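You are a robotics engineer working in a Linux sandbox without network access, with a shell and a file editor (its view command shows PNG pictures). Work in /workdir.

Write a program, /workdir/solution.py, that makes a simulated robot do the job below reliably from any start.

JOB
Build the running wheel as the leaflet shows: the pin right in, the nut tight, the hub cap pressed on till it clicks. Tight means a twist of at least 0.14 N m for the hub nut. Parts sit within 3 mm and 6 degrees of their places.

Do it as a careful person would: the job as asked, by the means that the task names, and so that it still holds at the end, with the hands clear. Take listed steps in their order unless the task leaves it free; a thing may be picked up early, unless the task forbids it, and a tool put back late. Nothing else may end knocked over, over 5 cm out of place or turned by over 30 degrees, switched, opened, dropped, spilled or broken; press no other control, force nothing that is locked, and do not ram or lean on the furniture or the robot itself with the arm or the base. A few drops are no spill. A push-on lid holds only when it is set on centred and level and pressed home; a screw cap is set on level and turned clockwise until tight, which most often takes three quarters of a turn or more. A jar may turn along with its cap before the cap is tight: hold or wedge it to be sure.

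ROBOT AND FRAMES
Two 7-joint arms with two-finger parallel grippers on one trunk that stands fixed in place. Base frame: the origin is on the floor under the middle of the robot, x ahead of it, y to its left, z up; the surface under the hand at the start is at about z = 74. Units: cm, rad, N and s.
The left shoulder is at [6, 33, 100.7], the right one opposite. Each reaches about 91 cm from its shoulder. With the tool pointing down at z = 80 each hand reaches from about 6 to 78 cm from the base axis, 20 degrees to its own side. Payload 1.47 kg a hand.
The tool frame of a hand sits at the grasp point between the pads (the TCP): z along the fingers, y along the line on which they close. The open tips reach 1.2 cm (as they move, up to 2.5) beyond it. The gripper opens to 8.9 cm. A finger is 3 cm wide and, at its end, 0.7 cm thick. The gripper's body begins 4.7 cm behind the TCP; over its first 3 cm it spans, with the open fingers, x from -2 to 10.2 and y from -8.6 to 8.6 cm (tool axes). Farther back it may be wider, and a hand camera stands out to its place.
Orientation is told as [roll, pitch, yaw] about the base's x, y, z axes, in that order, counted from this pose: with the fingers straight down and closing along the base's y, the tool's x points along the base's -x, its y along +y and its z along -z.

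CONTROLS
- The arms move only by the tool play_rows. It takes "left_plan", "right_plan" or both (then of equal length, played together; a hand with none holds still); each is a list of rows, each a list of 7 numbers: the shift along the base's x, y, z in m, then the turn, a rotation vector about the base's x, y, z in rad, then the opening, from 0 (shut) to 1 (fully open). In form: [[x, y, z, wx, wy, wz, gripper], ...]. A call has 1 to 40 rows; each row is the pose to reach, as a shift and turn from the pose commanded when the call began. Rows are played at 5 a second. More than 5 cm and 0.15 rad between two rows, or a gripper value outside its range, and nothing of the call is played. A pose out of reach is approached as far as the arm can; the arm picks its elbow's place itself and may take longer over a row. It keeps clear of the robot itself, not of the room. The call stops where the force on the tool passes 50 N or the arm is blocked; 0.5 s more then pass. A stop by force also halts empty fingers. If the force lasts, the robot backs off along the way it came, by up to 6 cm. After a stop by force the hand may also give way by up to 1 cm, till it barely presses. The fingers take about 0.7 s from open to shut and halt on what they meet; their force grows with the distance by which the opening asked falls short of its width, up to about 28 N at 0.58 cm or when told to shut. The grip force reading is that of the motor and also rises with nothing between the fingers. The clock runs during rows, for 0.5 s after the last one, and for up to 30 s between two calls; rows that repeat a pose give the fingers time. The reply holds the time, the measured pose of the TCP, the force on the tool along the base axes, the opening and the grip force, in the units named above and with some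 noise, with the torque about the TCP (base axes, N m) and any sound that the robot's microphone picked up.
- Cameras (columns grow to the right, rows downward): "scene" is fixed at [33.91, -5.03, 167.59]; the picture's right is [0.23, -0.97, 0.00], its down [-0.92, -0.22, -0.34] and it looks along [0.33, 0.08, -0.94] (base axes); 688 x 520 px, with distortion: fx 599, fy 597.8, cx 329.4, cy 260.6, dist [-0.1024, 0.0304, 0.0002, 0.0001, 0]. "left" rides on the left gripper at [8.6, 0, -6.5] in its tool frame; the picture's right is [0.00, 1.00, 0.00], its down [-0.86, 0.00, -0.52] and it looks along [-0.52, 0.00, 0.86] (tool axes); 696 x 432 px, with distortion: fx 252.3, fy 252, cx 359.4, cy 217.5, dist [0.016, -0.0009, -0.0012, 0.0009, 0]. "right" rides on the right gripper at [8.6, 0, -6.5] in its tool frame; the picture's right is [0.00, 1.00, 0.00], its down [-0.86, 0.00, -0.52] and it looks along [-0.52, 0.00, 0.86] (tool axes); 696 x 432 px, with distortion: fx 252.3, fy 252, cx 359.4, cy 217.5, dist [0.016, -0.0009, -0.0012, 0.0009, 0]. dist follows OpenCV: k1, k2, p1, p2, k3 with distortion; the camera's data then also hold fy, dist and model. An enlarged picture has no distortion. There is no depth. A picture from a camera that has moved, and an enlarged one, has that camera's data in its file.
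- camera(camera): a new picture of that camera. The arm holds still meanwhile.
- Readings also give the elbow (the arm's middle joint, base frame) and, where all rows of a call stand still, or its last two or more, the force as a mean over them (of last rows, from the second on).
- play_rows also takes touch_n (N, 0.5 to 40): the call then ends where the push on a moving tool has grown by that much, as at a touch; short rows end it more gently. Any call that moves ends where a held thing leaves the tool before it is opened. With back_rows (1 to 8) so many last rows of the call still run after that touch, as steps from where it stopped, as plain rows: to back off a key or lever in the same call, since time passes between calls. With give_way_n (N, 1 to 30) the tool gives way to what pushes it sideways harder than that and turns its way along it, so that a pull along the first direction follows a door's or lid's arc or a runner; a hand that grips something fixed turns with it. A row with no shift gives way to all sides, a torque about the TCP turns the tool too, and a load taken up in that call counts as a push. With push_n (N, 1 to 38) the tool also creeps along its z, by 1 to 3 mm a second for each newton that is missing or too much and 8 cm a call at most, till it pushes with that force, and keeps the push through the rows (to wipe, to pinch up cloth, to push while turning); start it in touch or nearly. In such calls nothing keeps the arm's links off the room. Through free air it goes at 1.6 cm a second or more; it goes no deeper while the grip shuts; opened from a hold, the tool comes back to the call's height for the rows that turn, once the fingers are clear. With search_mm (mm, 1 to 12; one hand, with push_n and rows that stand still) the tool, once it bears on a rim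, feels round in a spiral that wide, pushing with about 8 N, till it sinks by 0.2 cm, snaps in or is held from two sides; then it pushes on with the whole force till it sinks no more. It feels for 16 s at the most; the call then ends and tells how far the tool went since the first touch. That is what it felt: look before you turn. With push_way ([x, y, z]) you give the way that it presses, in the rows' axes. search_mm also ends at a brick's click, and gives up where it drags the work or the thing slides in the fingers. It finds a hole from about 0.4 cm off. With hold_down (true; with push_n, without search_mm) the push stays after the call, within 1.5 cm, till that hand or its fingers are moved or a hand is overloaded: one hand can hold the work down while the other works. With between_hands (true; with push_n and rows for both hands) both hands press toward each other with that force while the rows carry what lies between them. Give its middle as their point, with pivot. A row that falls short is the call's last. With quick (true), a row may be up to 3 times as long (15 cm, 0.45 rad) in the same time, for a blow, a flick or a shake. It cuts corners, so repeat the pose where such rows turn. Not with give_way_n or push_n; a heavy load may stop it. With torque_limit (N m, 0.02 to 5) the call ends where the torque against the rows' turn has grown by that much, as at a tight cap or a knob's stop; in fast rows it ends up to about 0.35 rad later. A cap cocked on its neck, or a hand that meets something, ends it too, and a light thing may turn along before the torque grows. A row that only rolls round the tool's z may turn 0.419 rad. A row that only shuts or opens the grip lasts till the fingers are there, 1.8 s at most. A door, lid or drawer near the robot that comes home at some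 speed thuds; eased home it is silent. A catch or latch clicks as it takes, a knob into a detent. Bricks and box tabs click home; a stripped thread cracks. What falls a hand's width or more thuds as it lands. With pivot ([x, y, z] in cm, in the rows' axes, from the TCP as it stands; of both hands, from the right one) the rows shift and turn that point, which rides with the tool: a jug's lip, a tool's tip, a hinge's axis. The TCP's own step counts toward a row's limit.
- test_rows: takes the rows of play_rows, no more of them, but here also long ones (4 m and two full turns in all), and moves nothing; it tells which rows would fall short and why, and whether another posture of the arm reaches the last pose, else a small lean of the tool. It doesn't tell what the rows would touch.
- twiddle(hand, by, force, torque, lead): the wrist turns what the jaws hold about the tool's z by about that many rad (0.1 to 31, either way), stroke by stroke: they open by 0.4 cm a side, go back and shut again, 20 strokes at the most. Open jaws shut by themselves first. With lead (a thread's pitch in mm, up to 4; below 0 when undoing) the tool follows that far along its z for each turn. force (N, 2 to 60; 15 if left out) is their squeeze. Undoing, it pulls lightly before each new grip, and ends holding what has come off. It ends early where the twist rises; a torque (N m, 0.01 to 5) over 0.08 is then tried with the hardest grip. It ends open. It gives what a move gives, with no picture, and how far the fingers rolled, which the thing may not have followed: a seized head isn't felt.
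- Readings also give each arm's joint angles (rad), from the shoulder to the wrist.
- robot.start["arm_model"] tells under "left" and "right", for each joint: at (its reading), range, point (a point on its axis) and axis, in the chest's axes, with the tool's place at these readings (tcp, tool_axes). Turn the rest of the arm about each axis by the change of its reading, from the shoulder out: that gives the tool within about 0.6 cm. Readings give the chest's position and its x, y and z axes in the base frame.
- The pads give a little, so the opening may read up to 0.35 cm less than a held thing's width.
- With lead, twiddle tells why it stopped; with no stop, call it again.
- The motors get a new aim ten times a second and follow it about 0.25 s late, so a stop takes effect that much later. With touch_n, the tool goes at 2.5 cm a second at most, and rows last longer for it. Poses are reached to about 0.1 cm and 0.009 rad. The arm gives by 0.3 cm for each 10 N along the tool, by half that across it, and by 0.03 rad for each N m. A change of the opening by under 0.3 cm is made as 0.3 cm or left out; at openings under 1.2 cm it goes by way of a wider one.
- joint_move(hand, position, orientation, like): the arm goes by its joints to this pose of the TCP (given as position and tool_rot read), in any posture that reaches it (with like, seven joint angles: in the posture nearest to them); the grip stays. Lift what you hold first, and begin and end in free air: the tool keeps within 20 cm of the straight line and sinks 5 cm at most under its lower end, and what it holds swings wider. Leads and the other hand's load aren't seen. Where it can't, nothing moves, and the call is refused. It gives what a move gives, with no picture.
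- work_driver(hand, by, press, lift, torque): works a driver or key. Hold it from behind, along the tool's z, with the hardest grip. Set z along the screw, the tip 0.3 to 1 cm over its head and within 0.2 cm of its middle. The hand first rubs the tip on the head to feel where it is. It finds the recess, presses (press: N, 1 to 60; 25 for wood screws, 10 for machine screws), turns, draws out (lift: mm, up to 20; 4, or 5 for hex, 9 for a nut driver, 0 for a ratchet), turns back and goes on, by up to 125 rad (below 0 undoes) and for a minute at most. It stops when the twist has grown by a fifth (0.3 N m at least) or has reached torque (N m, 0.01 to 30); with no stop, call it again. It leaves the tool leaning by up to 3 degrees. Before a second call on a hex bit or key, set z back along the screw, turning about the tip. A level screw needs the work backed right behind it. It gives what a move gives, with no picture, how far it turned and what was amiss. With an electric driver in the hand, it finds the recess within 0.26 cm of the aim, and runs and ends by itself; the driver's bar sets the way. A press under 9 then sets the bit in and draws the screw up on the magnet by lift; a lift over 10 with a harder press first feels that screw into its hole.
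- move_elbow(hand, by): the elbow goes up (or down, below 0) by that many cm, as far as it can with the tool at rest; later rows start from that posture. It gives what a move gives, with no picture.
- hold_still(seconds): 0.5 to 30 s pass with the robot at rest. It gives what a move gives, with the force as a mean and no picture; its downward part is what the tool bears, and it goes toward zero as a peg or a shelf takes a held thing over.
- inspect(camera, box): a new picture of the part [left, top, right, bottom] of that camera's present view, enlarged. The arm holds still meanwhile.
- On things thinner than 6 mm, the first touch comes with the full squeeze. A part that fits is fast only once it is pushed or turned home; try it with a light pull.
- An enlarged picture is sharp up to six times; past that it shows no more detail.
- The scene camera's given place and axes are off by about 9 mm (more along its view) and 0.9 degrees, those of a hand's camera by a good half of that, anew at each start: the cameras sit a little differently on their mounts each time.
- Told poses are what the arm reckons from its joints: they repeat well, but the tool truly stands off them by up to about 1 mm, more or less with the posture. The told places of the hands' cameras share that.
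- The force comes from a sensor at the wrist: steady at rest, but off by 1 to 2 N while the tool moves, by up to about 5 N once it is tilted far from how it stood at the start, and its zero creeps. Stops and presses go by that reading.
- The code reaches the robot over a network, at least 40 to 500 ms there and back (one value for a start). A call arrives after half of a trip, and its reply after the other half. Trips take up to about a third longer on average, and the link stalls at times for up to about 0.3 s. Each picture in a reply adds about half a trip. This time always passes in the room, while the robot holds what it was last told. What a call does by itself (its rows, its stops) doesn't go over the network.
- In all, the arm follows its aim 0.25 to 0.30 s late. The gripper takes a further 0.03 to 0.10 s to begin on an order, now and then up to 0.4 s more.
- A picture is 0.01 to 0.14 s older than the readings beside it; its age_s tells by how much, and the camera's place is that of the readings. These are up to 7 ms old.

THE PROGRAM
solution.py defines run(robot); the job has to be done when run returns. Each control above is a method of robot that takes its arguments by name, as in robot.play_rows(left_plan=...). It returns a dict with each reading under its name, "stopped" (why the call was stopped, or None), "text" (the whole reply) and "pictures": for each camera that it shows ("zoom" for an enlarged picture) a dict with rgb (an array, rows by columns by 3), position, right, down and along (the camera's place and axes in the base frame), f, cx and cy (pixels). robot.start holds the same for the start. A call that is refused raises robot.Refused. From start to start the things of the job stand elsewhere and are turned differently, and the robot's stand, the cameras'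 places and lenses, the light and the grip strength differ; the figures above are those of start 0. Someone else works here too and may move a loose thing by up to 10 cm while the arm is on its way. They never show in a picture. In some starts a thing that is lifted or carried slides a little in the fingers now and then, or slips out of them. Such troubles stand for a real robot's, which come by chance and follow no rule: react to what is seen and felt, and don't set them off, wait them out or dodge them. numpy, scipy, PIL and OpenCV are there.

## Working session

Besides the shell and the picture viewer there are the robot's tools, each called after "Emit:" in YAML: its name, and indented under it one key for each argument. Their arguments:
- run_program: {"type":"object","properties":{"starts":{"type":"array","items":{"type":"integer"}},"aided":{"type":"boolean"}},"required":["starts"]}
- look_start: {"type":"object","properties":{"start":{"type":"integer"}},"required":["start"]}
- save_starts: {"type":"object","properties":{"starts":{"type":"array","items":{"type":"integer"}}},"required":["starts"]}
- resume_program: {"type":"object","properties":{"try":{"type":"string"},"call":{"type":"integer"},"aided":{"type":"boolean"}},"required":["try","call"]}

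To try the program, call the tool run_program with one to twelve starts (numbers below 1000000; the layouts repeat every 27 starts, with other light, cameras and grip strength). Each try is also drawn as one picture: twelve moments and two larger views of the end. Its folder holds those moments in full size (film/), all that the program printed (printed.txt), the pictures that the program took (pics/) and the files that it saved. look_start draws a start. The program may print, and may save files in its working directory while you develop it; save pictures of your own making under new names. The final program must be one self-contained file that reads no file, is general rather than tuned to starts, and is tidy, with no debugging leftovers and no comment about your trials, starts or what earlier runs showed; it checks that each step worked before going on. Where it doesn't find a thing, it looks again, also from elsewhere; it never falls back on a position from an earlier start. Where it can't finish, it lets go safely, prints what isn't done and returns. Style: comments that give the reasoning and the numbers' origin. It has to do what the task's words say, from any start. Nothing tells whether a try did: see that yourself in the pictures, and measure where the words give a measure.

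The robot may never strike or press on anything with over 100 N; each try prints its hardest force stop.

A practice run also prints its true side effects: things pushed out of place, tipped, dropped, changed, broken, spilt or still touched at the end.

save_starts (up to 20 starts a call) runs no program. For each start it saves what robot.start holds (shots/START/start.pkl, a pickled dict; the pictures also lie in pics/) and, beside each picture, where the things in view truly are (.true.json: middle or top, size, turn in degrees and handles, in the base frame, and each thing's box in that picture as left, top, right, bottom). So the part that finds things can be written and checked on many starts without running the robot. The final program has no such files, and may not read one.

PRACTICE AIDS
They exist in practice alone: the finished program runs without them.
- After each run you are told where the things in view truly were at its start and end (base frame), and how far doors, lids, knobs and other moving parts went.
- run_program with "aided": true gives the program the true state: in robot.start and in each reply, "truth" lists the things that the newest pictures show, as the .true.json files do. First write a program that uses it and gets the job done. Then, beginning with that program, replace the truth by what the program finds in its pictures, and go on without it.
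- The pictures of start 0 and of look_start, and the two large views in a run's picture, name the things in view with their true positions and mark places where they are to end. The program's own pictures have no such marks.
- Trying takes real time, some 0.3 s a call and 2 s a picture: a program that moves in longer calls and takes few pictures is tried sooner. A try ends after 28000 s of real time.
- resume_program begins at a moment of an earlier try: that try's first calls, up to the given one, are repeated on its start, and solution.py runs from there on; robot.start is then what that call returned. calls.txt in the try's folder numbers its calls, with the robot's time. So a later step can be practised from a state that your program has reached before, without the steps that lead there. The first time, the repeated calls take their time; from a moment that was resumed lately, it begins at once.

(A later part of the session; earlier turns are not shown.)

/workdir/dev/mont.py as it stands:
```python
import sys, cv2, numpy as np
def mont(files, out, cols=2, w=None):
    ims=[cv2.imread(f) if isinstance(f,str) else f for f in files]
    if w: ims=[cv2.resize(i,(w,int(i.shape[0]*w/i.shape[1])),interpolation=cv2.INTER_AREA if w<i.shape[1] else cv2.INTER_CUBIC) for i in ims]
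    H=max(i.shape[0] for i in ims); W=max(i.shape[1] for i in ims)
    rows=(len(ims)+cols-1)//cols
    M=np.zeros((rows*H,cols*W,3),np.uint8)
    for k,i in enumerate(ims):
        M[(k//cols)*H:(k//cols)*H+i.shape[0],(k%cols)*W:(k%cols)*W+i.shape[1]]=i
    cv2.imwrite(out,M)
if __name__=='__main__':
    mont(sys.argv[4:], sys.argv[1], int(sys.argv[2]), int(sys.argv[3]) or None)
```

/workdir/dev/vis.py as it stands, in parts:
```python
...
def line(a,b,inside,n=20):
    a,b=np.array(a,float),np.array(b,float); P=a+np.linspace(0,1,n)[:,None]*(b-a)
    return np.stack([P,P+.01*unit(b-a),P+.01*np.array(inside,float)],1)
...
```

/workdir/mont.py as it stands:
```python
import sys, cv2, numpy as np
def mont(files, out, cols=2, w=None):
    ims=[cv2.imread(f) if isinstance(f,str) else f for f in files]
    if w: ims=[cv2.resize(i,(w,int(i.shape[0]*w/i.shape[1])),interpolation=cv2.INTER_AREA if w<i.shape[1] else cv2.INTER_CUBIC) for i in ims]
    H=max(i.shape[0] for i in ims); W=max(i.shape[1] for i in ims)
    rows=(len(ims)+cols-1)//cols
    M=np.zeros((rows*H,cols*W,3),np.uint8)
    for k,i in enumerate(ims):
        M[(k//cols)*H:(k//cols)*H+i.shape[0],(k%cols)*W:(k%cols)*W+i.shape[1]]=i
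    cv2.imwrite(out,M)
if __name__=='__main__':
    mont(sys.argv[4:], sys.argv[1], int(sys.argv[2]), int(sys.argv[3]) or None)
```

View /workdir/v/a.png

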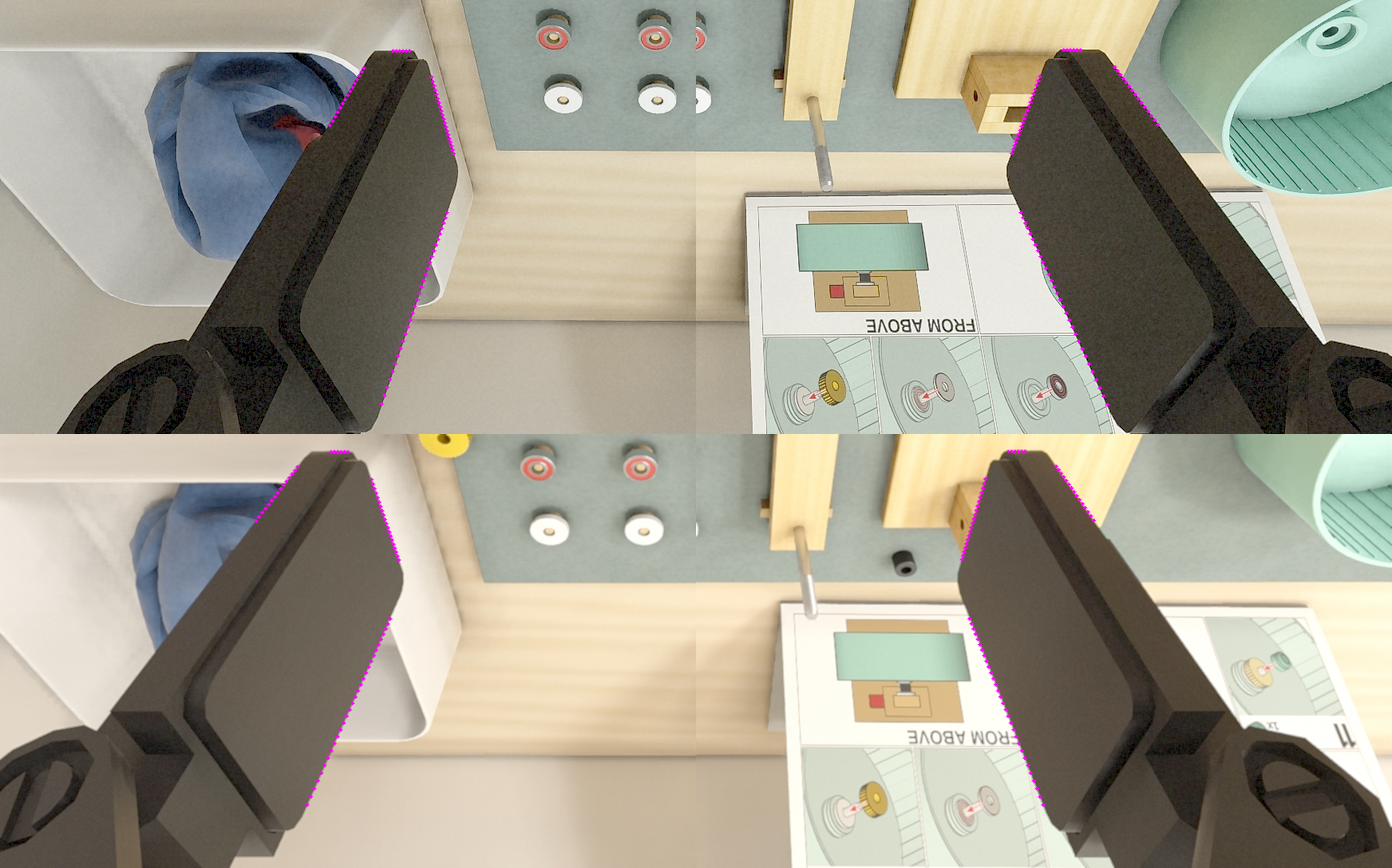

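```bash
cd /workdir; mkdir -p src
cat > src/10_math.py <<'E'
import cv2
import numpy as np
from scipy.spatial.transform import Rotation

X, Y, Z = np.eye(3)
DOWN = np.diag([-1.0, 1.0, -1.0])   # tool axes with the fingers down and the camera toward the robot


class Trouble(Exception):
    """A step did not work out; the caller may try it again."""


def norm(v):
    return float(np.linalg.norm(v))


def unit(v):
    v = np.asarray(v, float)
    return v / np.maximum(np.linalg.norm(v, axis=-1, keepdims=True), 1e-12)


def rotation(vector):
    return cv2.Rodrigues(np.asarray(vector, float))[0]


def turn(axis, degrees):
    return rotation(unit(axis) * np.radians(degrees))


def rotvec(R):
    return Rotation.from_matrix(R).as_rotvec()


def angle(a, b):
    """Degrees between two directions."""
    return float(np.degrees(np.arccos(np.clip(unit(a) @ unit(b), -1, 1))))


def swing(a, b):
    """The smallest rotation that takes direction a to direction b."""
    return turn(np.cross(a, b) + 1e-9 * np.cross(a, [0.3, 0.5, 0.1]), angle(a, b))


def across(v, axis):
    """The part of v at right angles to axis."""
    return v - unit(axis) * (v @ unit(axis))


def frame(y, z):
    """Axes with this z, and their y as near to the given one as that allows."""
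    z = unit(z)
    y = unit(across(np.asarray(y, float), z))
    return np.stack([np.cross(y, z), y, z], 1)
E
cat > src/20_vision.py <<'E'


# ---------------------------------------------------------------- pictures and edge fitting

def blur(image, sigma=1.0):
    return cv2.GaussianBlur(image, (0, 0), sigma)


def sample(image, uv):
    uv = np.clip(uv, -9999, 9999).astype(np.float32)
    return cv2.remap(image, uv[..., 0], uv[..., 1], cv2.INTER_LINEAR, borderMode=cv2.BORDER_REPLICATE)


class View:
    """A picture with its camera: place C and axes R (columns: right, down, along)."""

    def __init__(self, picture, C, R, gain=(1, 1, 1)):
        self.rgb = picture["rgb"].astype(np.float32) * np.float32(gain)
        self.f = np.array([picture["f"], picture.get("fy", picture["f"])])
        self.c = np.array([picture["cx"], picture["cy"]])
        self.dist = np.array(picture.get("dist", np.zeros(5)), float)
        self.C, self.R = C, R

    def pixel(self, points):
        q = (np.asarray(points, float) - self.C) @ self.R
        x, y = q[..., 0] / np.maximum(q[..., 2], 0.3), q[..., 1] / np.maximum(q[..., 2], 0.3)
        k1, k2, p1, p2 = self.dist[:4]
        rr = np.minimum(x * x + y * y, 4)
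        k = 1 + k1 * rr + k2 * rr * rr
        return np.stack([x * k + 2 * p1 * x * y + p2 * (rr + 2 * x * x),
                         y * k + 2 * p2 * x * y + p1 * (rr + 2 * y * y)], -1) * self.f + self.c

    def shows(self, uv, margin=3):
        rows, columns = self.rgb.shape[:2]
        return ((uv[..., 0] >= margin) & (uv[..., 0] < columns - margin)
                & (uv[..., 1] >= margin) & (uv[..., 1] < rows - margin))

    def ray(self, uv):
        uv = np.asarray(uv, float)
        K = np.array([[self.f[0], 0, self.c[0]], [0, self.f[1], self.c[1]], [0, 0, 1]])
        flat = cv2.undistortPoints(uv.reshape(-1, 1, 2), K, self.dist).reshape(uv.shape)
        return unit(np.concatenate([flat, np.ones(uv.shape[:-1] + (1,))], -1) @ self.R.T)

    def at_height(self, uv, z):
        ray = self.ray(uv)
        return self.C + ray * ((z - self.C[2]) / np.minimum(ray[..., 2], -1e-3))[..., None]

    def scale(self, point):
        """Pixels to the centimetre at that point."""
        return self.f[0] / max((point - self.C) @ self.R[:, 2], 0.3)


# An outline is an array of samples, each of three points: one on the edge, one a little further
# along it, and one a little toward the inside of the thing.

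def segment(a, b, inside, n=20):
    a, b = np.array(a, float), np.array(b, float)
    points = a + np.linspace(0, 1, n)[:, None] * (b - a)
    return np.stack([points, points + 0.01 * unit(b - a), points + 0.01 * np.array(inside, float)], 1)


def arc(centre, axis, radius, start=(0.3, 0.5, 0.1), half=np.pi, n=40, hole=False):
    """Part of a circle, reaching `half` to either side of the direction `start`."""
    first = unit(across(np.array(start, float), axis))
    t = (np.arange(n)[:, None] + 0.5) / n * 2 * half - half
    out = np.cos(t) * first + np.sin(t) * np.cross(unit(axis), first)
    points = centre + radius * out
    return np.stack([points, points + 0.01 * np.cross(axis, out), points + (0.01 if hole else -0.01) * out], 1)


def outward(view, outline):
    """The samples' pixels and the outward normals there."""
    uv = view.pixel(outline)
    along = unit(uv[:, 1] - uv[:, 0])
    normal = np.stack([along[:, 1], -along[:, 0]], 1)
    normal *= np.where(((uv[:, 2] - uv[:, 0]) * normal).sum(1) > 0, -1, 1)[:, None]
    return uv[:, 0], normal


def fall(image, uv, normal, steps):
    """How steeply the image changes going outward: any change of colour, or the drop of a score."""
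    profile = sample(image, uv[:, None] + normal[:, None] * steps[None, :, None])
    slope = (profile[:, :-2] - profile[:, 2:]) / 2
    return np.linalg.norm(slope, axis=2) if slope.ndim == 3 else np.maximum(slope, 0)


def nearest_edges(image, uv, normal, reach):
    """For each sample, the best edge within `reach` pixels along its normal, and that edge's strength."""
    steps = np.arange(-reach - 1, reach + 2)
    slope, steps = fall(image, uv, normal, steps), steps[1:-1]
    peak = np.zeros(slope.shape, bool)
    peak[:, 1:-1] = (slope[:, 1:-1] >= slope[:, :-2]) & (slope[:, 1:-1] > slope[:, 2:])
    j = np.clip(np.argmax(peak * np.sqrt(slope) * np.exp(-0.8 * (steps / reach) ** 2), 1), 1, 2 * reach - 1)
    i = np.arange(len(uv))
    a, b, c = slope[i, j - 1], slope[i, j], slope[i, j + 1]
    offset = steps[j] + np.clip(0.5 * (a - c) / np.minimum(a - 2 * b + c, -1e-9), -1, 1)
    return uv + normal * offset[:, None], b * peak[i, j]


def best_shift(parts, reach):
    """The shift in pixels that lays the outlines of one view on the most edge."""
    step = max(1, reach // 22)
    shifts = np.stack(np.meshgrid(*[np.arange(-reach, reach + 1, step)] * 2), -1).reshape(-1, 2)
    total = 0
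    for view, image, outline in parts:
        uv, normal = outward(view, outline)
        soft, spots = blur(image, step), uv[None] + shifts[:, None]
        slope = sample(soft, spots - (step + 0.5) * normal) - sample(soft, spots + (step + 0.5) * normal)
        slope = np.linalg.norm(slope, axis=2) if slope.ndim == 3 else np.maximum(slope, 0)
        total = total + np.sqrt(np.minimum(slope / (np.percentile(slope, 97) + 1e-6), 1)).sum(1)
    return shifts[np.argmax(total)]


def fit(model, start, sigma, reaches=(14, 8, 5, 3), sweep=0):
    """Fit numbers to edges. model(numbers) lists (view, image, outline); sigma tells how far each number
    is expected to be from its start. With sweep, each view is first searched that many pixels around.
    Returns the numbers and the share of samples that lie on an edge."""
    start, sigma = np.array(start, float), np.array(sigma, float)
    x = start.copy()
    for reach in ([0] if sweep else []) + list(reaches):
        parts, aims = model(x), []
        shifts = {view: best_shift([p for p in parts if p[0] is view], sweep)
                  for view in {p[0] for p in parts} if not reach}
        for view, image, outline in parts:
            uv, normal = outward(view, outline)
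            if reach:
                found, strength = nearest_edges(image, uv, normal, reach)
                weight = np.minimum(strength / (0.5 * np.median(strength) + 1e-6), 1) * view.shows(uv)
            else:
                found, weight = uv + shifts[view], np.ones(len(uv))
            aims.append((found, normal, weight))
        weight = np.concatenate([aim[2] for aim in aims])

        def misses(x):
            return np.concatenate([((view.pixel(outline[:, 0]) - found) * normal).sum(1)
                                   for (view, _, outline), (found, normal, _) in zip(model(x), aims)])

        spread = max(0.4, reach / 5) if reach else 8
        for _ in range(3):
            miss = misses(x)
            J = np.stack([(misses(x + 1e-4 * step) - miss) / 1e-4 for step in np.eye(len(x))], 1)
            # Cauchy weights; neighbouring samples err alike, so five of them count as one.
            W = 0.2 * weight / (spread ** 2 + miss ** 2)
            x = x - np.linalg.solve(J.T @ (J * W[:, None]) + np.diag(sigma ** -2.0),
                                    J.T @ (W * miss) + (x - start) / sigma ** 2)
    share = float(np.mean((np.abs(misses(x)) < 1.2) & (weight > 0.3)))
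    dbg_fit(model(x), share)  #DBG
    return x, share
E
cat > src/30_arm.py <<'E'


# ---------------------------------------------------------------- one arm and its camera

OPEN = 8.88          # cm, the full opening
CAMERA_AT = np.array([8.6, 0.0, -6.5])                       # as built, in the tool frame
CAMERA_AXES = np.stack([Y, unit([-0.856, 0, -0.517]), unit([-0.517, 0, 0.856])], 1)


def finger_outline(side):
    """Edges of one fully open finger against the room, in the tool frame (measured in hand pictures)."""
    pad, back = side * 4.42, side * 5.07
    return np.concatenate([segment([-1.47, pad, 0.43], [-1.47, pad, -2.2], X, 30),
                           segment([-0.9, pad, 1.13], [0.9, pad, 1.13], -Z, 20),
                           segment([1.6, back, 0.63], [1.6, back, -0.37], -side * Y, 15),
                           segment([1.4, back - side * 0.15, 1.18], [1.4, back - side * 0.4, 1.18], -Z, 6)])


class Arm:
    def __init__(self, robot, side):
        self.robot, self.side = robot, side
        self.mirror = 1 if side == "right" else -1
        model, chest = robot.start["arm_model"][side], np.array(robot.start["chest axes"]).T
        origin = np.array(robot.start["chest position"])
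        self.zero, self.limits = np.array(model["at"]), np.array(model["range"])
        self.points = np.array(model["point"]) @ chest.T + origin
        self.axes = unit(np.array(model["axis"]) @ chest.T)
        self.tool = (chest @ model["tcp"] + origin,
                     Rotation.from_matrix(chest @ np.array(model["tool_axes"]).T).as_matrix())
        self.lens = robot.start["pictures"][side]
        self.lens = View(self.lens, np.zeros(3), np.eye(3))
        self.camera_at, self.camera_axes, self.gain = CAMERA_AT, CAMERA_AXES, np.ones(3)
        self.read(robot.start)
        self.grip = self.opening

    def read(self, reply):
        side = self.side
        self.p = np.array(reply[side + "_position"], float)
        self.R = Rotation.from_euler("xyz", reply[side + "_tool_rot"]).as_matrix() @ DOWN
        self.q = np.array(reply[side + "_joint angles"], float)
        self.opening = reply[side + "_opening"]
        self.force = np.array(reply.get(side + "_mean force", reply[side + "_wrist_force"]), float)
        self.torque = np.array(reply[side + "_torque"], float)
        dbg_reply(self, reply)  #DBG
        return reply

    # Kinematics, from the arm model.

    def forward(self, q):
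        R, t, points, axes = np.eye(3), np.zeros(3), [], []
        for point, axis, change in zip(self.points, self.axes, q - self.zero):
            points.append(R @ point + t)
            axes.append(R @ axis)
            step = rotation(axis * change)
            R, t = R @ step, t + R @ (point - step @ point)
        return R @ self.tool[0] + t, R @ self.tool[1], np.array(points), np.array(axes)

    def solve(self, p, R, q):
        """Joint angles for a pose, found from the guess q, with the elbow kept up; None if out of reach."""
        q = np.array(q, float)
        for k in range(60):
            here, turned, points, axes = self.forward(q)
            error = np.r_[(p - here) / 30, rotvec(R @ turned.T)]
            J = np.vstack([np.cross(axes, here - points).T / 30, axes.T])
            inverse = J.T @ np.linalg.inv(J @ J.T + 1e-4 * np.eye(6))
            elbow = -0.7 * q[2] * np.eye(7)[2] * (k < 45)
            step = inverse @ error + elbow - inverse @ (J @ elbow)
            q = np.clip(q + step * min(1, 0.4 / (np.abs(step).max() + 1e-9)),
                        self.limits[:, 0] + 0.08, self.limits[:, 1] - 0.08)
            if np.abs(step).max() < 2e-3 and norm(error) < 1e-3:
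                break
        # An elbow straighter than 0.6 rad leaves no reach in hand for small corrections.
        return q if norm(error) < 2e-3 and q[3] > 0.6 else None

    def posture(self, p, R):
        """An elbow-up posture for a pose, with the wrist joint above the line of the tool."""
        flange = p - 24.7 * R[:, 2] - self.points[0]
        bearing = self.mirror * np.arctan2(flange[1], flange[0])
        best = None
        wrists = ((0, 1.1), (-1.2, 0.8), (1.2, 0.8), (-2.2, 1.2), (2.2, 1.2))
        for fifth, sixth in wrists if R[2, 2] > -0.9 else wrists[:1]:
            q = np.array([bearing, 0.5, 0, 1.7, fifth, sixth, 0])
            _, turned, _, axes = self.forward(q)
            q[6] = rotvec(R @ (swing(turned[:, 2], R[:, 2]) @ turned).T) @ R[:, 2] * (axes[6] @ turned[:, 2])
            q = self.solve(p, R, q)
            if q is not None:
                cost = abs(q[2]) + 0.2 * abs(q[4]) + 2 * max(0, -q[5] - 0.3) + max(0, abs(q[6]) - 2.7)
                if best is None or cost < best[0]:
                    best = cost, q
        return None if best is None or best[0] > 1.2 else best[1]

    # Moves.

    def play(self, rows, **options):
        return self.read(self.robot.play_rows(**{self.side + "_plan": rows}, **options))

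    def row(self, shift=np.zeros(3), spin=np.zeros(3)):
        return [*map(float, shift / 100), *map(float, spin), float(np.clip(self.grip / OPEN, 0, 1))]

    def move(self, p, R=None, step=3.5, rest=0, **options):
        """Straight to a pose, `step` cm a row, then `rest` rows of standing still."""
        while True:
            shift, spin = np.array(p) - self.p, rotvec((self.R if R is None else R) @ self.R.T)
            n = int(max(1, np.ceil(norm(shift) / step), np.ceil(norm(spin) / 0.13)))
            rows = [self.row(shift * k / n, spin * k / n) for k in range(1, n + 1)] + [self.row(shift, spin)] * rest
            reply = self.play(rows[:40], **options)
            if reply["stopped"] or n <= 40:
                return reply

    def settle(self, p, R=None, within=0.04, tries=3, **options):
        """Move, then correct the millimetre of play in the joints by the readings."""
        for _ in range(tries):
            reply = self.move(p, R, **options)
            if reply["stopped"] or norm(self.p - p) < within:
                break
        return reply

    def jaws(self, opening, rows=1):
        self.grip = opening
        return self.play([self.row()] * rows)

    def joints_to(self, p, R, q=None):
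        q = self.posture(p, R) if q is None else q
        if q is None:
            raise Trouble("the %s arm does not reach %s" % (self.side, np.round(p)))
        orientation = Rotation.from_matrix(R @ DOWN).as_euler("xyz")
        return self.read(self.robot.joint_move(hand=self.side, position=list(map(float, p)),
                                               orientation=list(map(float, orientation)), like=list(map(float, q))))

    def feel(self, seconds=0.5):
        self.read(self.robot.hold_still(seconds=seconds))
        return self.force

    # Pictures. Their pose comes from the tool's readings and the calibrated mount.

    def eye(self, p=None, R=None):
        p, R = (self.p, self.R) if p is None else (p, R)
        return p + R @ self.camera_at, R @ self.camera_axes

    def look(self):
        view = View(self.robot.camera(camera=self.side)["pictures"][self.side], *self.eye(), self.gain)
        dbg_view(self, view)  #DBG
        return view

    def enlarge(self, box):
        picture = self.robot.inspect(camera=self.side, box=[int(b) for b in box])["pictures"]["zoom"]
        view = View(picture, *self.eye(), self.gain)
        dbg_view(self, view)  #DBG
        return view

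    def zoom(self, point, size):
        """An enlarged picture, `size` cm high at that point; six times is the most that stays sharp."""
        self.lens.C, self.lens.R = self.eye()
        whole = np.array(self.lens.rgb.shape[1::-1])
        half = whole / 2 * np.clip(size * self.lens.scale(point) / whole[1], 1 / 6, 0.95)
        middle = np.clip(self.lens.pixel(point), half, whole - half)
        return self.enlarge(np.r_[middle - half, middle + half])

    def calibrate(self):
        """The camera sits up to about a centimetre off its nominal mount. The open fingers are the one
        thing in view whose place in the tool frame is known, so the mount is fitted to their edges."""
        views = [self.enlarge(box) for box in ([130, 240, 310, 432], [410, 240, 590, 432])]
        darkness = [-np.sqrt(blur(view.rgb.max(2))) for view in views]

        def model(x):
            for view in views:
                view.C, view.R = CAMERA_AT + x[:3], rotation(x[3:]) @ CAMERA_AXES
            return [(view, dark, finger_outline(side)) for view, dark, side in zip(views, darkness, (-1, 1))]

        x, share = fit(model, np.zeros(6), [0.5] * 3 + [0.005] * 3, (25, 14, 8, 5, 3), sweep=100)
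        if share > 0.6:
            self.camera_at, self.camera_axes = CAMERA_AT + x[:3], rotation(x[3:]) @ CAMERA_AXES
        dbg(self.side, 'cal', x[:3], np.degrees(x[3:]), share)  #DBG
        return share > 0.6
E
cat > dev/dbg.py <<'E'


# ---- dev hooks
import pickle, os, sys, time, traceback, warnings
warnings.filterwarnings('ignore')
np.set_printoptions(precision=2, suppress=True, linewidth=200)
DBG=dict(n=0,on=True,truth=None,calls=0,log=None,views=[])
def dbg(*a):
    s=' '.join(('%.2f'%x if isinstance(x,float) else str(x)) for x in a)
    if DBG.get('echo'): print(s)
    else:
        with open('log.txt','a') as f: f.write('[%s] %s\n'%(DBG.get('rob') and DBG['rob'].n,s))
def dbg_reply(arm,r):
    if 'truth' in r: DBG['truth']=r['truth']
    if DBG.get('rob') is None: return
    t=[l for l in r['text'].split('\n') if not l.startswith(('left_','right_','chest','time','left joints','right joints','stops so'))]
    with open('moves.txt','a') as f: f.write('[%d] %.1f %s p%s z%s y%s op %.2f F%s T%s q%s el%s %s\n'%(DBG['rob'].n,r['time'],arm.side[0],arm.p,arm.R[:,2],arm.R[:,1],arm.opening,arm.force,arm.torque,arm.q,r[arm.side+'_elbow'],' | '.join(t)))
def dbg_view(arm,v):
    if DBG.get('rob') is None: return
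    v.n=DBG['rob'].n
    pickle.dump(dict(side=arm.side,p=arm.p,R=arm.R,op=arm.opening,C=v.C,Rc=v.R,f=v.f,c=v.c,dist=v.dist,gain=arm.gain),open('v%03d.pkl'%v.n,'wb'))
def dbg_draw(parts,gamma=.7):
    ims={}
    for view,image,E in parts:
        if view not in ims: ims[view]=np.ascontiguousarray((255*np.clip(view.rgb[...,::-1]/255,0,1)**gamma).astype(np.uint8))
        for u in view.pixel(E[:,0]): cv2.circle(ims[view],tuple(np.round(np.clip(u,-9999,9999)*8).astype(int)),9,(255,0,255),-1,cv2.LINE_AA,3)
    return ims
def dbg_fit(parts,share):
    DBG['last']=parts
    if DBG.get('rob') is None: return
    for v,im in dbg_draw(parts).items():
        n=getattr(v,'n',0)
        if share>=DBG.setdefault('best',{}).get(n,-1):
            DBG['best'][n]=share
            cv2.putText(im,'%d %.2f'%(n,share),(5,22),0,.7,(0,255,255),2); cv2.imwrite('f%03d.jpg'%n,im)
class Counted:
    def __init__(s,robot,n=0): s._r=robot; s.n=n; s.start=robot.start; s.Refused=robot.Refused; DBG['rob']=s
    def __getattr__(s,k):
        f=getattr(s._r,k)
        def g(**kw):
            s.n+=1; return f(**kw)
        return g
def truth(name): return [t for t in DBG['truth'] if t['name']==name]
def load_view(d,n):
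    import glob
    m=pickle.load(open('%s/v%03d.pkl'%(d,n),'rb')); f=glob.glob('%s/pics/%03d_*.png'%(d,n))[0]
    v=View(dict(rgb=cv2.imread(f)[...,::-1],f=m['f'][0],fy=m['f'][1],cx=m['c'][0],cy=m['c'][1],dist=m['dist']),m['C'],m['Rc'],m['gain']); v.m=m; v.n=n
    return v
E
cat > build.py <<'E'
import sys,glob,re
src=''.join(open(f).read() for f in sorted(glob.glob('/workdir/src/*.py')))
if sys.argv[1]=='final':
    out=''.join(l for l in src.splitlines(True) if not l.rstrip().endswith('#DBG'))
else:
    out=src+open('/workdir/dev/dbg.py').read()+''.join(open(a).read() if a.endswith('.py') else a+'\n' for a in sys.argv[1:])
open('/workdir/solution.py','w').write(out)
E
cat > dev/lib.py <<'E'
import glob as _g
exec(''.join(open(f).read() for f in sorted(_g.glob('/workdir/src/*.py')))+open('/workdir/dev/dbg.py').read())
DBG['echo']=True
from mont import mont
E
cat > dev/e1.py <<'E'
def run(robot):
    robot=Counted(robot); R=Arm(robot,'right'); L=Arm(robot,'left'); print(os.getcwd(), os.path.exists('/workdir/build.py'))
    R.joints_to([45,-10,100],DOWN); L.joints_to([45,25,100],DOWN); R.calibrate(); L.calibrate()
    def see(h,T,Rt,d,size):
        T=np.array(T,float); p=T-Rt@h.camera_axes[:,2]*d-Rt@h.camera_at; h.move(p,Rt); h.zoom(T,size); dbg('saw',T)
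    see(L,[67,9.3,79],turn(Y,-10)@DOWN,20,7)
    see(L,[64.1,28.3,77],DOWN,20,5); L.look()
    L.move([50,33,90],DOWN); see(L,[64.1,28.3,77],turn(Y,-20)@DOWN,22,5); L.look()
    L.move([45,28,100],DOWN)
    see(R,[64,-4.2,77],DOWN,22,14)
    see(R,[70,-4.2,80],turn(Y,-40)@DOWN,20,9)
    see(R,[58,-4.2,77],turn(Z,-30)@DOWN,17,4)
    R.move([55,-10,95],DOWN)
    see(R,[67,6.3,77.5],turn(Z,15)@turn(X,25)@turn(Y,-15)@DOWN,22,6)
    R.move([55,-10,95],DOWN)
    see(R,[47.1,-11.9,74.6],DOWN,16,6)
E
python3 build.py dev/e1.py
```

```text
(no output)
```

Emit:
run_program:
  starts: [0]
  aided: true

```text
start 0: the program ran to its end; ended at 34 s after 28 calls; force stops 0; side effects: none; picture: runs/009_start0/film.png
truly, at the start (base frame, cm): wheel upright middle [63.7, -4.2, 79.8], turned -90.0 degrees; locking pin middle [47.1, -11.9, 74.6], turned -93.0 degrees; nylon washer middle [70.5, -12.2, 75.9], turned -90.0 degrees; nylon washer middle [70.5, -18.7, 75.9], turned -90.0 degrees; axle spacer middle [73.9, 11.4, 75.5], turned -72.0 degrees; ball bearing middle [64.5, -12.2, 76.0], turned -90.0 degrees; ball bearing middle [64.5, -18.7, 76.0], turned -90.0 degrees; wheel drum middle [64.1, 28.3, 78.0], turned -91.0 degrees; hub nut middle [57.0, -24.4, 75.6], turned -70.0 degrees; hub cap middle [48.8, -19.9, 75.7], turned 75.0 degrees; blue t-shirt middle [73.3, -38.7, 77.5], its own corners (two of the hem, then the upper outer ends) [[65.5, -39.4, 74.5], [72.7, -38.4, 74.5], [78.3, -48.8, 74.5], [67.9, -31.1, 74.5]], the middle of its top edge [81.8, -41.1, 74.9], 20% lying open; laundry basket middle [73.0, -40.0, 78.0], turned -90.0 degrees; wheel foot middle [64.0, 9.3, 77.1], turned -90.0 degrees; running wheel work board middle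 [63.0, 9.3, 75.1], turned -90.0 degrees
truly, at the end (base frame, cm): wheel upright middle [63.7, -4.2, 79.8], turned -90.0 degrees; locking pin middle [47.1, -11.9, 74.6], turned -93.0 degrees; nylon washer middle [70.5, -12.2, 75.9], turned -90.0 degrees; nylon washer middle [70.5, -18.7, 75.9], turned -90.0 degrees; axle spacer middle [73.9, 11.4, 75.5], turned -72.0 degrees; ball bearing middle [64.5, -12.2, 76.0], turned -90.0 degrees; ball bearing middle [64.5, -18.7, 76.0], turned -90.0 degrees; wheel drum middle [64.1, 28.3, 78.0], turned -91.0 degrees; hub nut middle [57.0, -24.4, 75.6], turned -70.0 degrees; hub cap middle [48.8, -19.9, 75.7], turned 75.0 degrees; running wheel work board middle [63.0, 9.3, 75.1], turned -90.0 degrees; wheel foot middle [64.0, 9.3, 77.1], turned -90.0 degrees; blue t-shirt middle [73.3, -38.7, 77.5], its own corners (two of the hem, then the upper outer ends) [[65.5, -39.4, 74.5], [72.7, -38.4, 74.5], [78.3, -48.8, 74.5], [67.9, -31.1, 74.5]], the middle of its top edge [81.8, -41.1, 74.9], 20% lying open; laundry basket middle [73.0, -40.0, 78.0], turned -90.0 degrees
/workdir/runs/009_start0 True
```

```bash
cd /workdir; d=$(ls -d runs/* | tail -1); cat $d/log.txt; grep -c . $d/moves.txt; grep stopped $d/moves.txt; ls $d | tr '\n' ' '; ls $d/pics/*.png | wc -l
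```

```text
[4] right cal [-0.49 -0.59  0.76] [ 0.04 -0.12  0.17] 0.99
[6] left cal [-0.04 -0.01  0.44] [0.11 0.01 0.05] 0.99
[8] saw [67.   9.3 79. ]
[10] saw [64.1 28.3 77. ]
[14] saw [64.1 28.3 77. ]
[18] saw [64.  -4.2 77. ]
[20] saw [70.  -4.2 80. ]
[22] saw [58.  -4.2 77. ]
[25] saw [67.   6.3 77.5]
[28] saw [ 47.1 -11.9  74.6]
16
calls.txt f003.jpg f004.jpg f005.jpg f006.jpg film film.png log.txt moves.txt pics printed.txt solution.py v003.pkl v004.pkl v005.pkl v006.pkl v008.pkl v010.pkl v011.pkl v014.pkl v015.pkl v018.pkl v020.pkl v022.pkl v025.pkl v028.pkl 17
```

```bash
cd /workdir; cat > dev/t.py <<'E'
exec(open('dev/lib.py').read())
d='runs/009_start0'; V={n:load_view(d,n) for n in (8,10,11,14,15,18,20,22,25,28)}; I={n:blur(np.sqrt(v.rgb)) for n,v in V.items()}
np.set_printoptions(precision=3)
def rect(cx,cy,hx,hy,z,k=.8,n=14,s=1):
    return np.concatenate([segment([cx+a*hx,cy-k*hy,z],[cx+a*hx,cy+k*hy,z],-a*X*s,n) for a in (-1,1)]+[segment([cx-k*hx,cy+a*hy,z],[cx+k*hx,cy+a*hy,z],-a*Y*s,n) for a in (-1,1)])
ims=[]
def show(): ims.extend(dbg_draw(DBG['last']).values())
x,s=fit(lambda x:[(V[n],I[n],np.concatenate([rect(x[0],x[1],x[2],x[3],x[6]),rect(x[0],x[1],x[4],x[5],x[6],s=-1)])) for n in (8,)],[67.5,9.3,1.65,3.1,.7,1.85,79.3],[.5,.2,.2,.3,.1,.1,.01],(25,14,8,4,3),sweep=40); print('socket',x,s); show()
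x,s=fit(lambda x:[(V[n],I[n],np.concatenate([arc(x[:3],Z,x[3]),arc(x[:3],Z,x[4])])) for n in (10,14)],[64.1,28.3,77.,1.65,1.15],[.3,.3,1,.2,.1],(25,14,8,4,3),sweep=60); print('hub',x,s); show()
x,s=fit(lambda x:[(V[18],I[18],rect(x[0],x[1],x[2],x[3],x[4]))],[63.7,-4.2,7.3,1.8,77.2],[.3,.2,.01,.01,.3],(14,8,4,3),sweep=20); print('upright',x,s); show()
ims+=[V[n].rgb[...,::-1].astype(np.uint8) for n in (20,22,25,28,15)]
mont(ims,'v/a.png',3,600)
E
python3 dev/t.py
```

```text
Traceback (most recent call last):
  File "/workdir/dev/t.py", line 2, in <module>
    d='runs/009_start0'; V={n:load_view(d,n) for n in (8,10,11,14,15,18,20,22,25,28)}; I={n:blur(np.sqrt(v.rgb)) for n,v in V.items()}
                              ~~~~~~~~~^^^^^
  File "<string>", line 421, in load_view
IndexError: list index out of range
```

View /workdir/v/a.png

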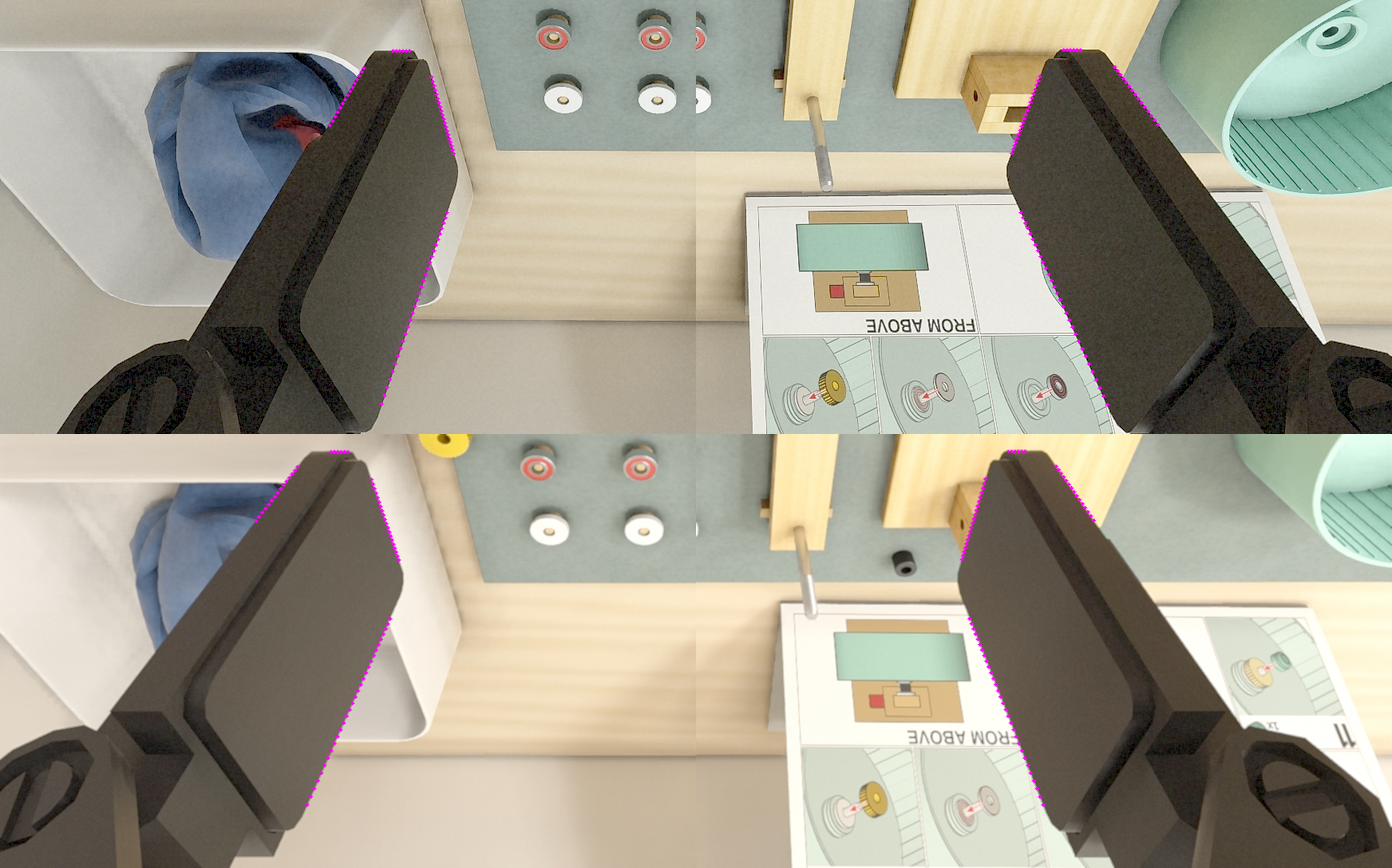

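```bash
cd /workdir; df -h . | tail -1; python3 - <<'E'
s=open('dev/dbg.py').read()
s=s.replace("f=glob.glob('%s/pics/%03d_*.png'%(d,n))[0]","k=sorted(glob.glob(d+'/v*.pkl'),key=lambda s:int(s.split('/v')[-1][:-4])); ps=sorted(glob.glob(d+'/pics/*.png'),key=lambda s:int(s.split('/')[-1].split('_')[0])); f=ps[k.index('%s/v%03d.pkl'%(d,n))-len(k)]")
open('dev/dbg.py','w').write(s)
E
rm v/a.png; python3 dev/t.py
```

```text
/dev/vda        252G  1.6G   80G   2% /
socket [67.982  9.346  1.785  3.168  0.708  1.832 79.3  ] 0.9553571428571429
hub [64.067 28.342 76.491  1.659  1.11 ] 0.71875
upright [63.841 -4.172  7.3    1.799 77.214] 0.6785714285714286
```

View /workdir/v/a.png

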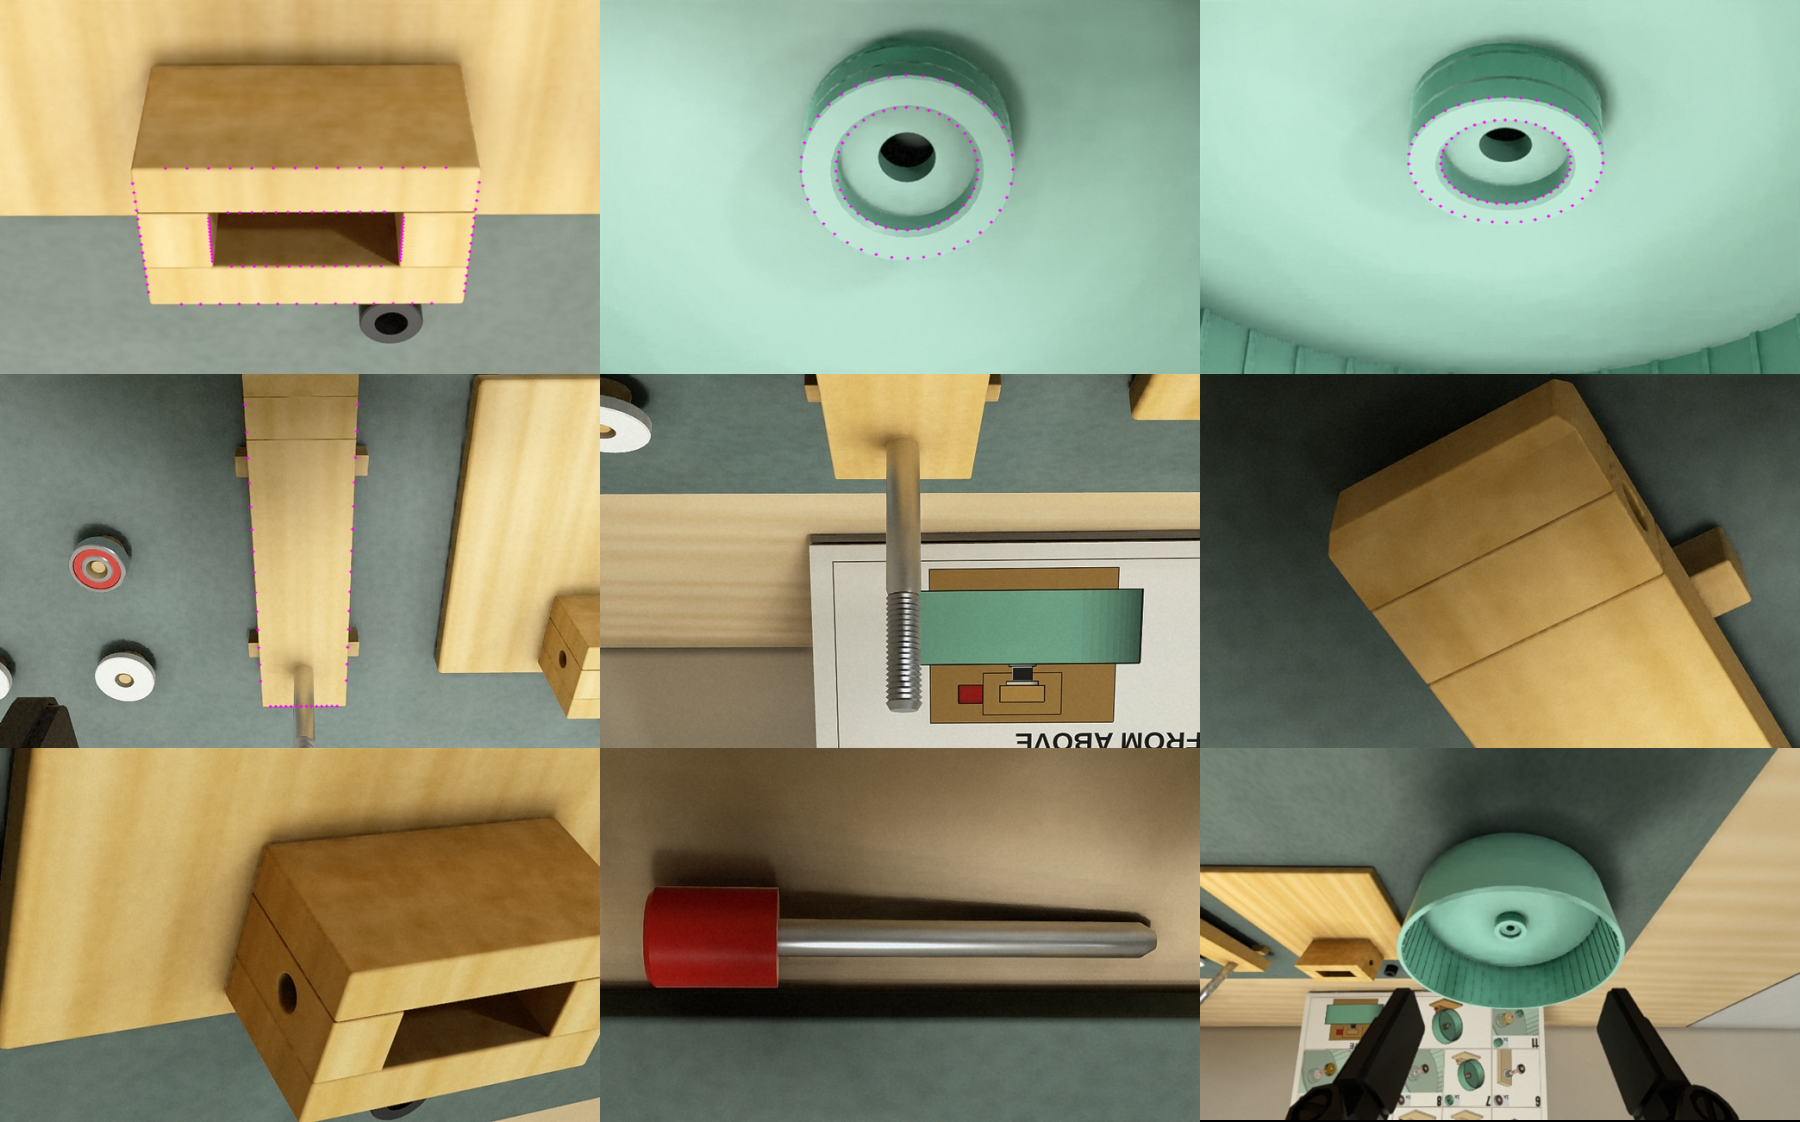

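```bash
cd /workdir; cat > dev/t.py <<'E'
exec(open('dev/lib.py').read())
d='runs/009_start0'; V={n:load_view(d,n) for n in (8,10,11,14,15,18,20,22,25,28)}; I={n:blur(np.sqrt(v.rgb)) for n,v in V.items()}
np.set_printoptions(precision=3)
def hit(n,u,v,h,ax,ox,oy):
    r=V[n].ray(np.array([u-ox,v-oy])*696/600); return V[n].C+r*(h-V[n].C[ax])/r[ax]
print('pinhole',hit(25,288,993,9.3-3.17,1,0,748),hit(25,287,973,9.3-3.17,1,0,748),hit(25,289,1014,9.3-3.17,1,0,748),'corners',hit(25,352,973,9.3-3.17,1,0,748),hit(25,268,845,9.3-3.17,1,0,748))
print('axle base',hit(20,902,440,77.2,2,600,374),'top edge',hit(20,902,479,77.2,2,600,374))
print('axle tip',hit(20,904,708,83.7,2,600,374)); x=hit(20,904,708,83.7,2,600,374)[0]
print('thread start',hit(20,904,592,x-.39,0,600,374),'w',hit(20,886,560,x,0,600,374),hit(20,920,560,x,0,600,374))
print('tenon',[hit(22,*p,77.2,2,1200,374) for p in ((1330,550),(1560,420),(1370,610),(1613,493),(1430,686),(1660,573))])
print('post',[hit(18,*p,76.2,2,0,374) for p in ((236,455),(236,475),(250,636),(250,655),(368,455))])
print('pin',[hit(28,*p,z,2,600,748) for p,z in (((644,937),74.8),((778,937),74.7),((1157,940),74.3))], hit(28,900,920,74.5,2,600,748)-hit(28,900,957,74.5,2,600,748))
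x,s=fit(lambda x:[(V[n],I[n],arc(x[:3],Z,x[3])) for n in (10,14)],[64.07,28.34,76.15,.46],[.05,.05,.3,.1],(14,8,4,3)); print('hubhole',x,s)
x,s=fit(lambda x:[(V[n],I[n],arc(x[:3],Z,x[3],start=-X,half=1.2)) for n in (10,14)],[64.07,28.34,75.2,1.66],[.01,.01,.3,.01],(14,8,4,3)); print('hubfoot',x,s)
x,s=fit(lambda x:[(V[n],I[n],np.concatenate([arc(x[:3],Z,x[3],start=X,half=1.7),arc(x[:3],Z,x[4],start=-X,half=3)])) for n in (11,15)],[64.07,28.34,81.1,9.5,9.2],[.1,.1,.1,.1,.1],(5,3,2,2)); print('rim',x,s)
E
python3 dev/t.py
```

```text
pinhole [67.996  6.13  77.738] [67.709  6.13  77.539] [68.301  6.13  77.946] corners [66.212  6.13  79.171] [66.19  6.13 75.92]
axle base [69.066 -4.209 77.2  ] top edge [71.316 -4.201 77.2  ]
axle tip [68.786 -4.193 83.7  ]
thread start [68.396 -4.184 81.236] w [68.786 -4.584 80.361] [68.786 -3.816 80.363]
tenon [array([56.64 , -5.921, 77.2  ]), array([56.507, -2.513, 77.2  ]), array([57.661, -5.982, 77.2  ]), array([57.703, -2.426, 77.2  ]), array([59.104, -5.956, 77.2  ]), array([59.037, -2.446, 77.2  ])]
post [array([60.077, -6.466, 76.2  ]), array([60.829, -6.515, 76.2  ]), array([68.095, -6.398, 76.2  ]), array([69.126, -6.453, 76.2  ]), array([60.11 , -1.832, 76.2  ])]
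pin [array([ 46.99 , -16.011,  74.8  ]), array([ 47.042, -13.894,  74.7  ]), array([47.317, -7.696, 74.3  ])] [-0.707 -0.001  0.   ]
hubhole [64.075 28.342 76.073  0.453] 1.0
hubfoot [64.067 28.34  75.258  1.666] 0.7875
rim [64.08  28.312 81.098  9.421  9.058] 0.73125
```

```bash
cd /workdir
cat > dev/t.py <<'E'
exec(open('dev/lib.py').read())
import json
j=json.load(open('runs/005_start0/pics/005_left.json')); j['rgb']=cv2.imread('runs/005_start0/pics/005_left.png')
Rt=turn(X,-90)@DOWN; v=View(j,np.array([45,14.01,100.02])+Rt@(CAMERA_AT+[-.04,0,.44]),Rt@CAMERA_AXES)
xs=np.arange(-14,16,.04); zs=np.arange(-40,5,.04); Zg,Xg=np.meshgrid(zs,xs)
P=np.array([45.01,-10.04,100.01])+np.stack([Xg,0*Xg,Zg],-1)@DOWN.T
im=np.ascontiguousarray((255*(sample(v.rgb,v.pixel(P))/255)**.6).astype(np.uint8))
for x in range(-14,16,2): y=int((x+14)/.04); cv2.line(im,(0,y),(2000,y),(255,200,0),1); cv2.putText(im,str(x),(0,y),0,.5,(0,0,255))
for z in range(-40,5,2): x=int((z+40)/.04); cv2.line(im,(x,0),(x,2000),(255,200,0),1); cv2.putText(im,str(z),(x,15),0,.5,(0,0,255))
cv2.imwrite('v/a.png',im)
E
rm v/a.png; python3 dev/t.py
```

```text
(no output)
```

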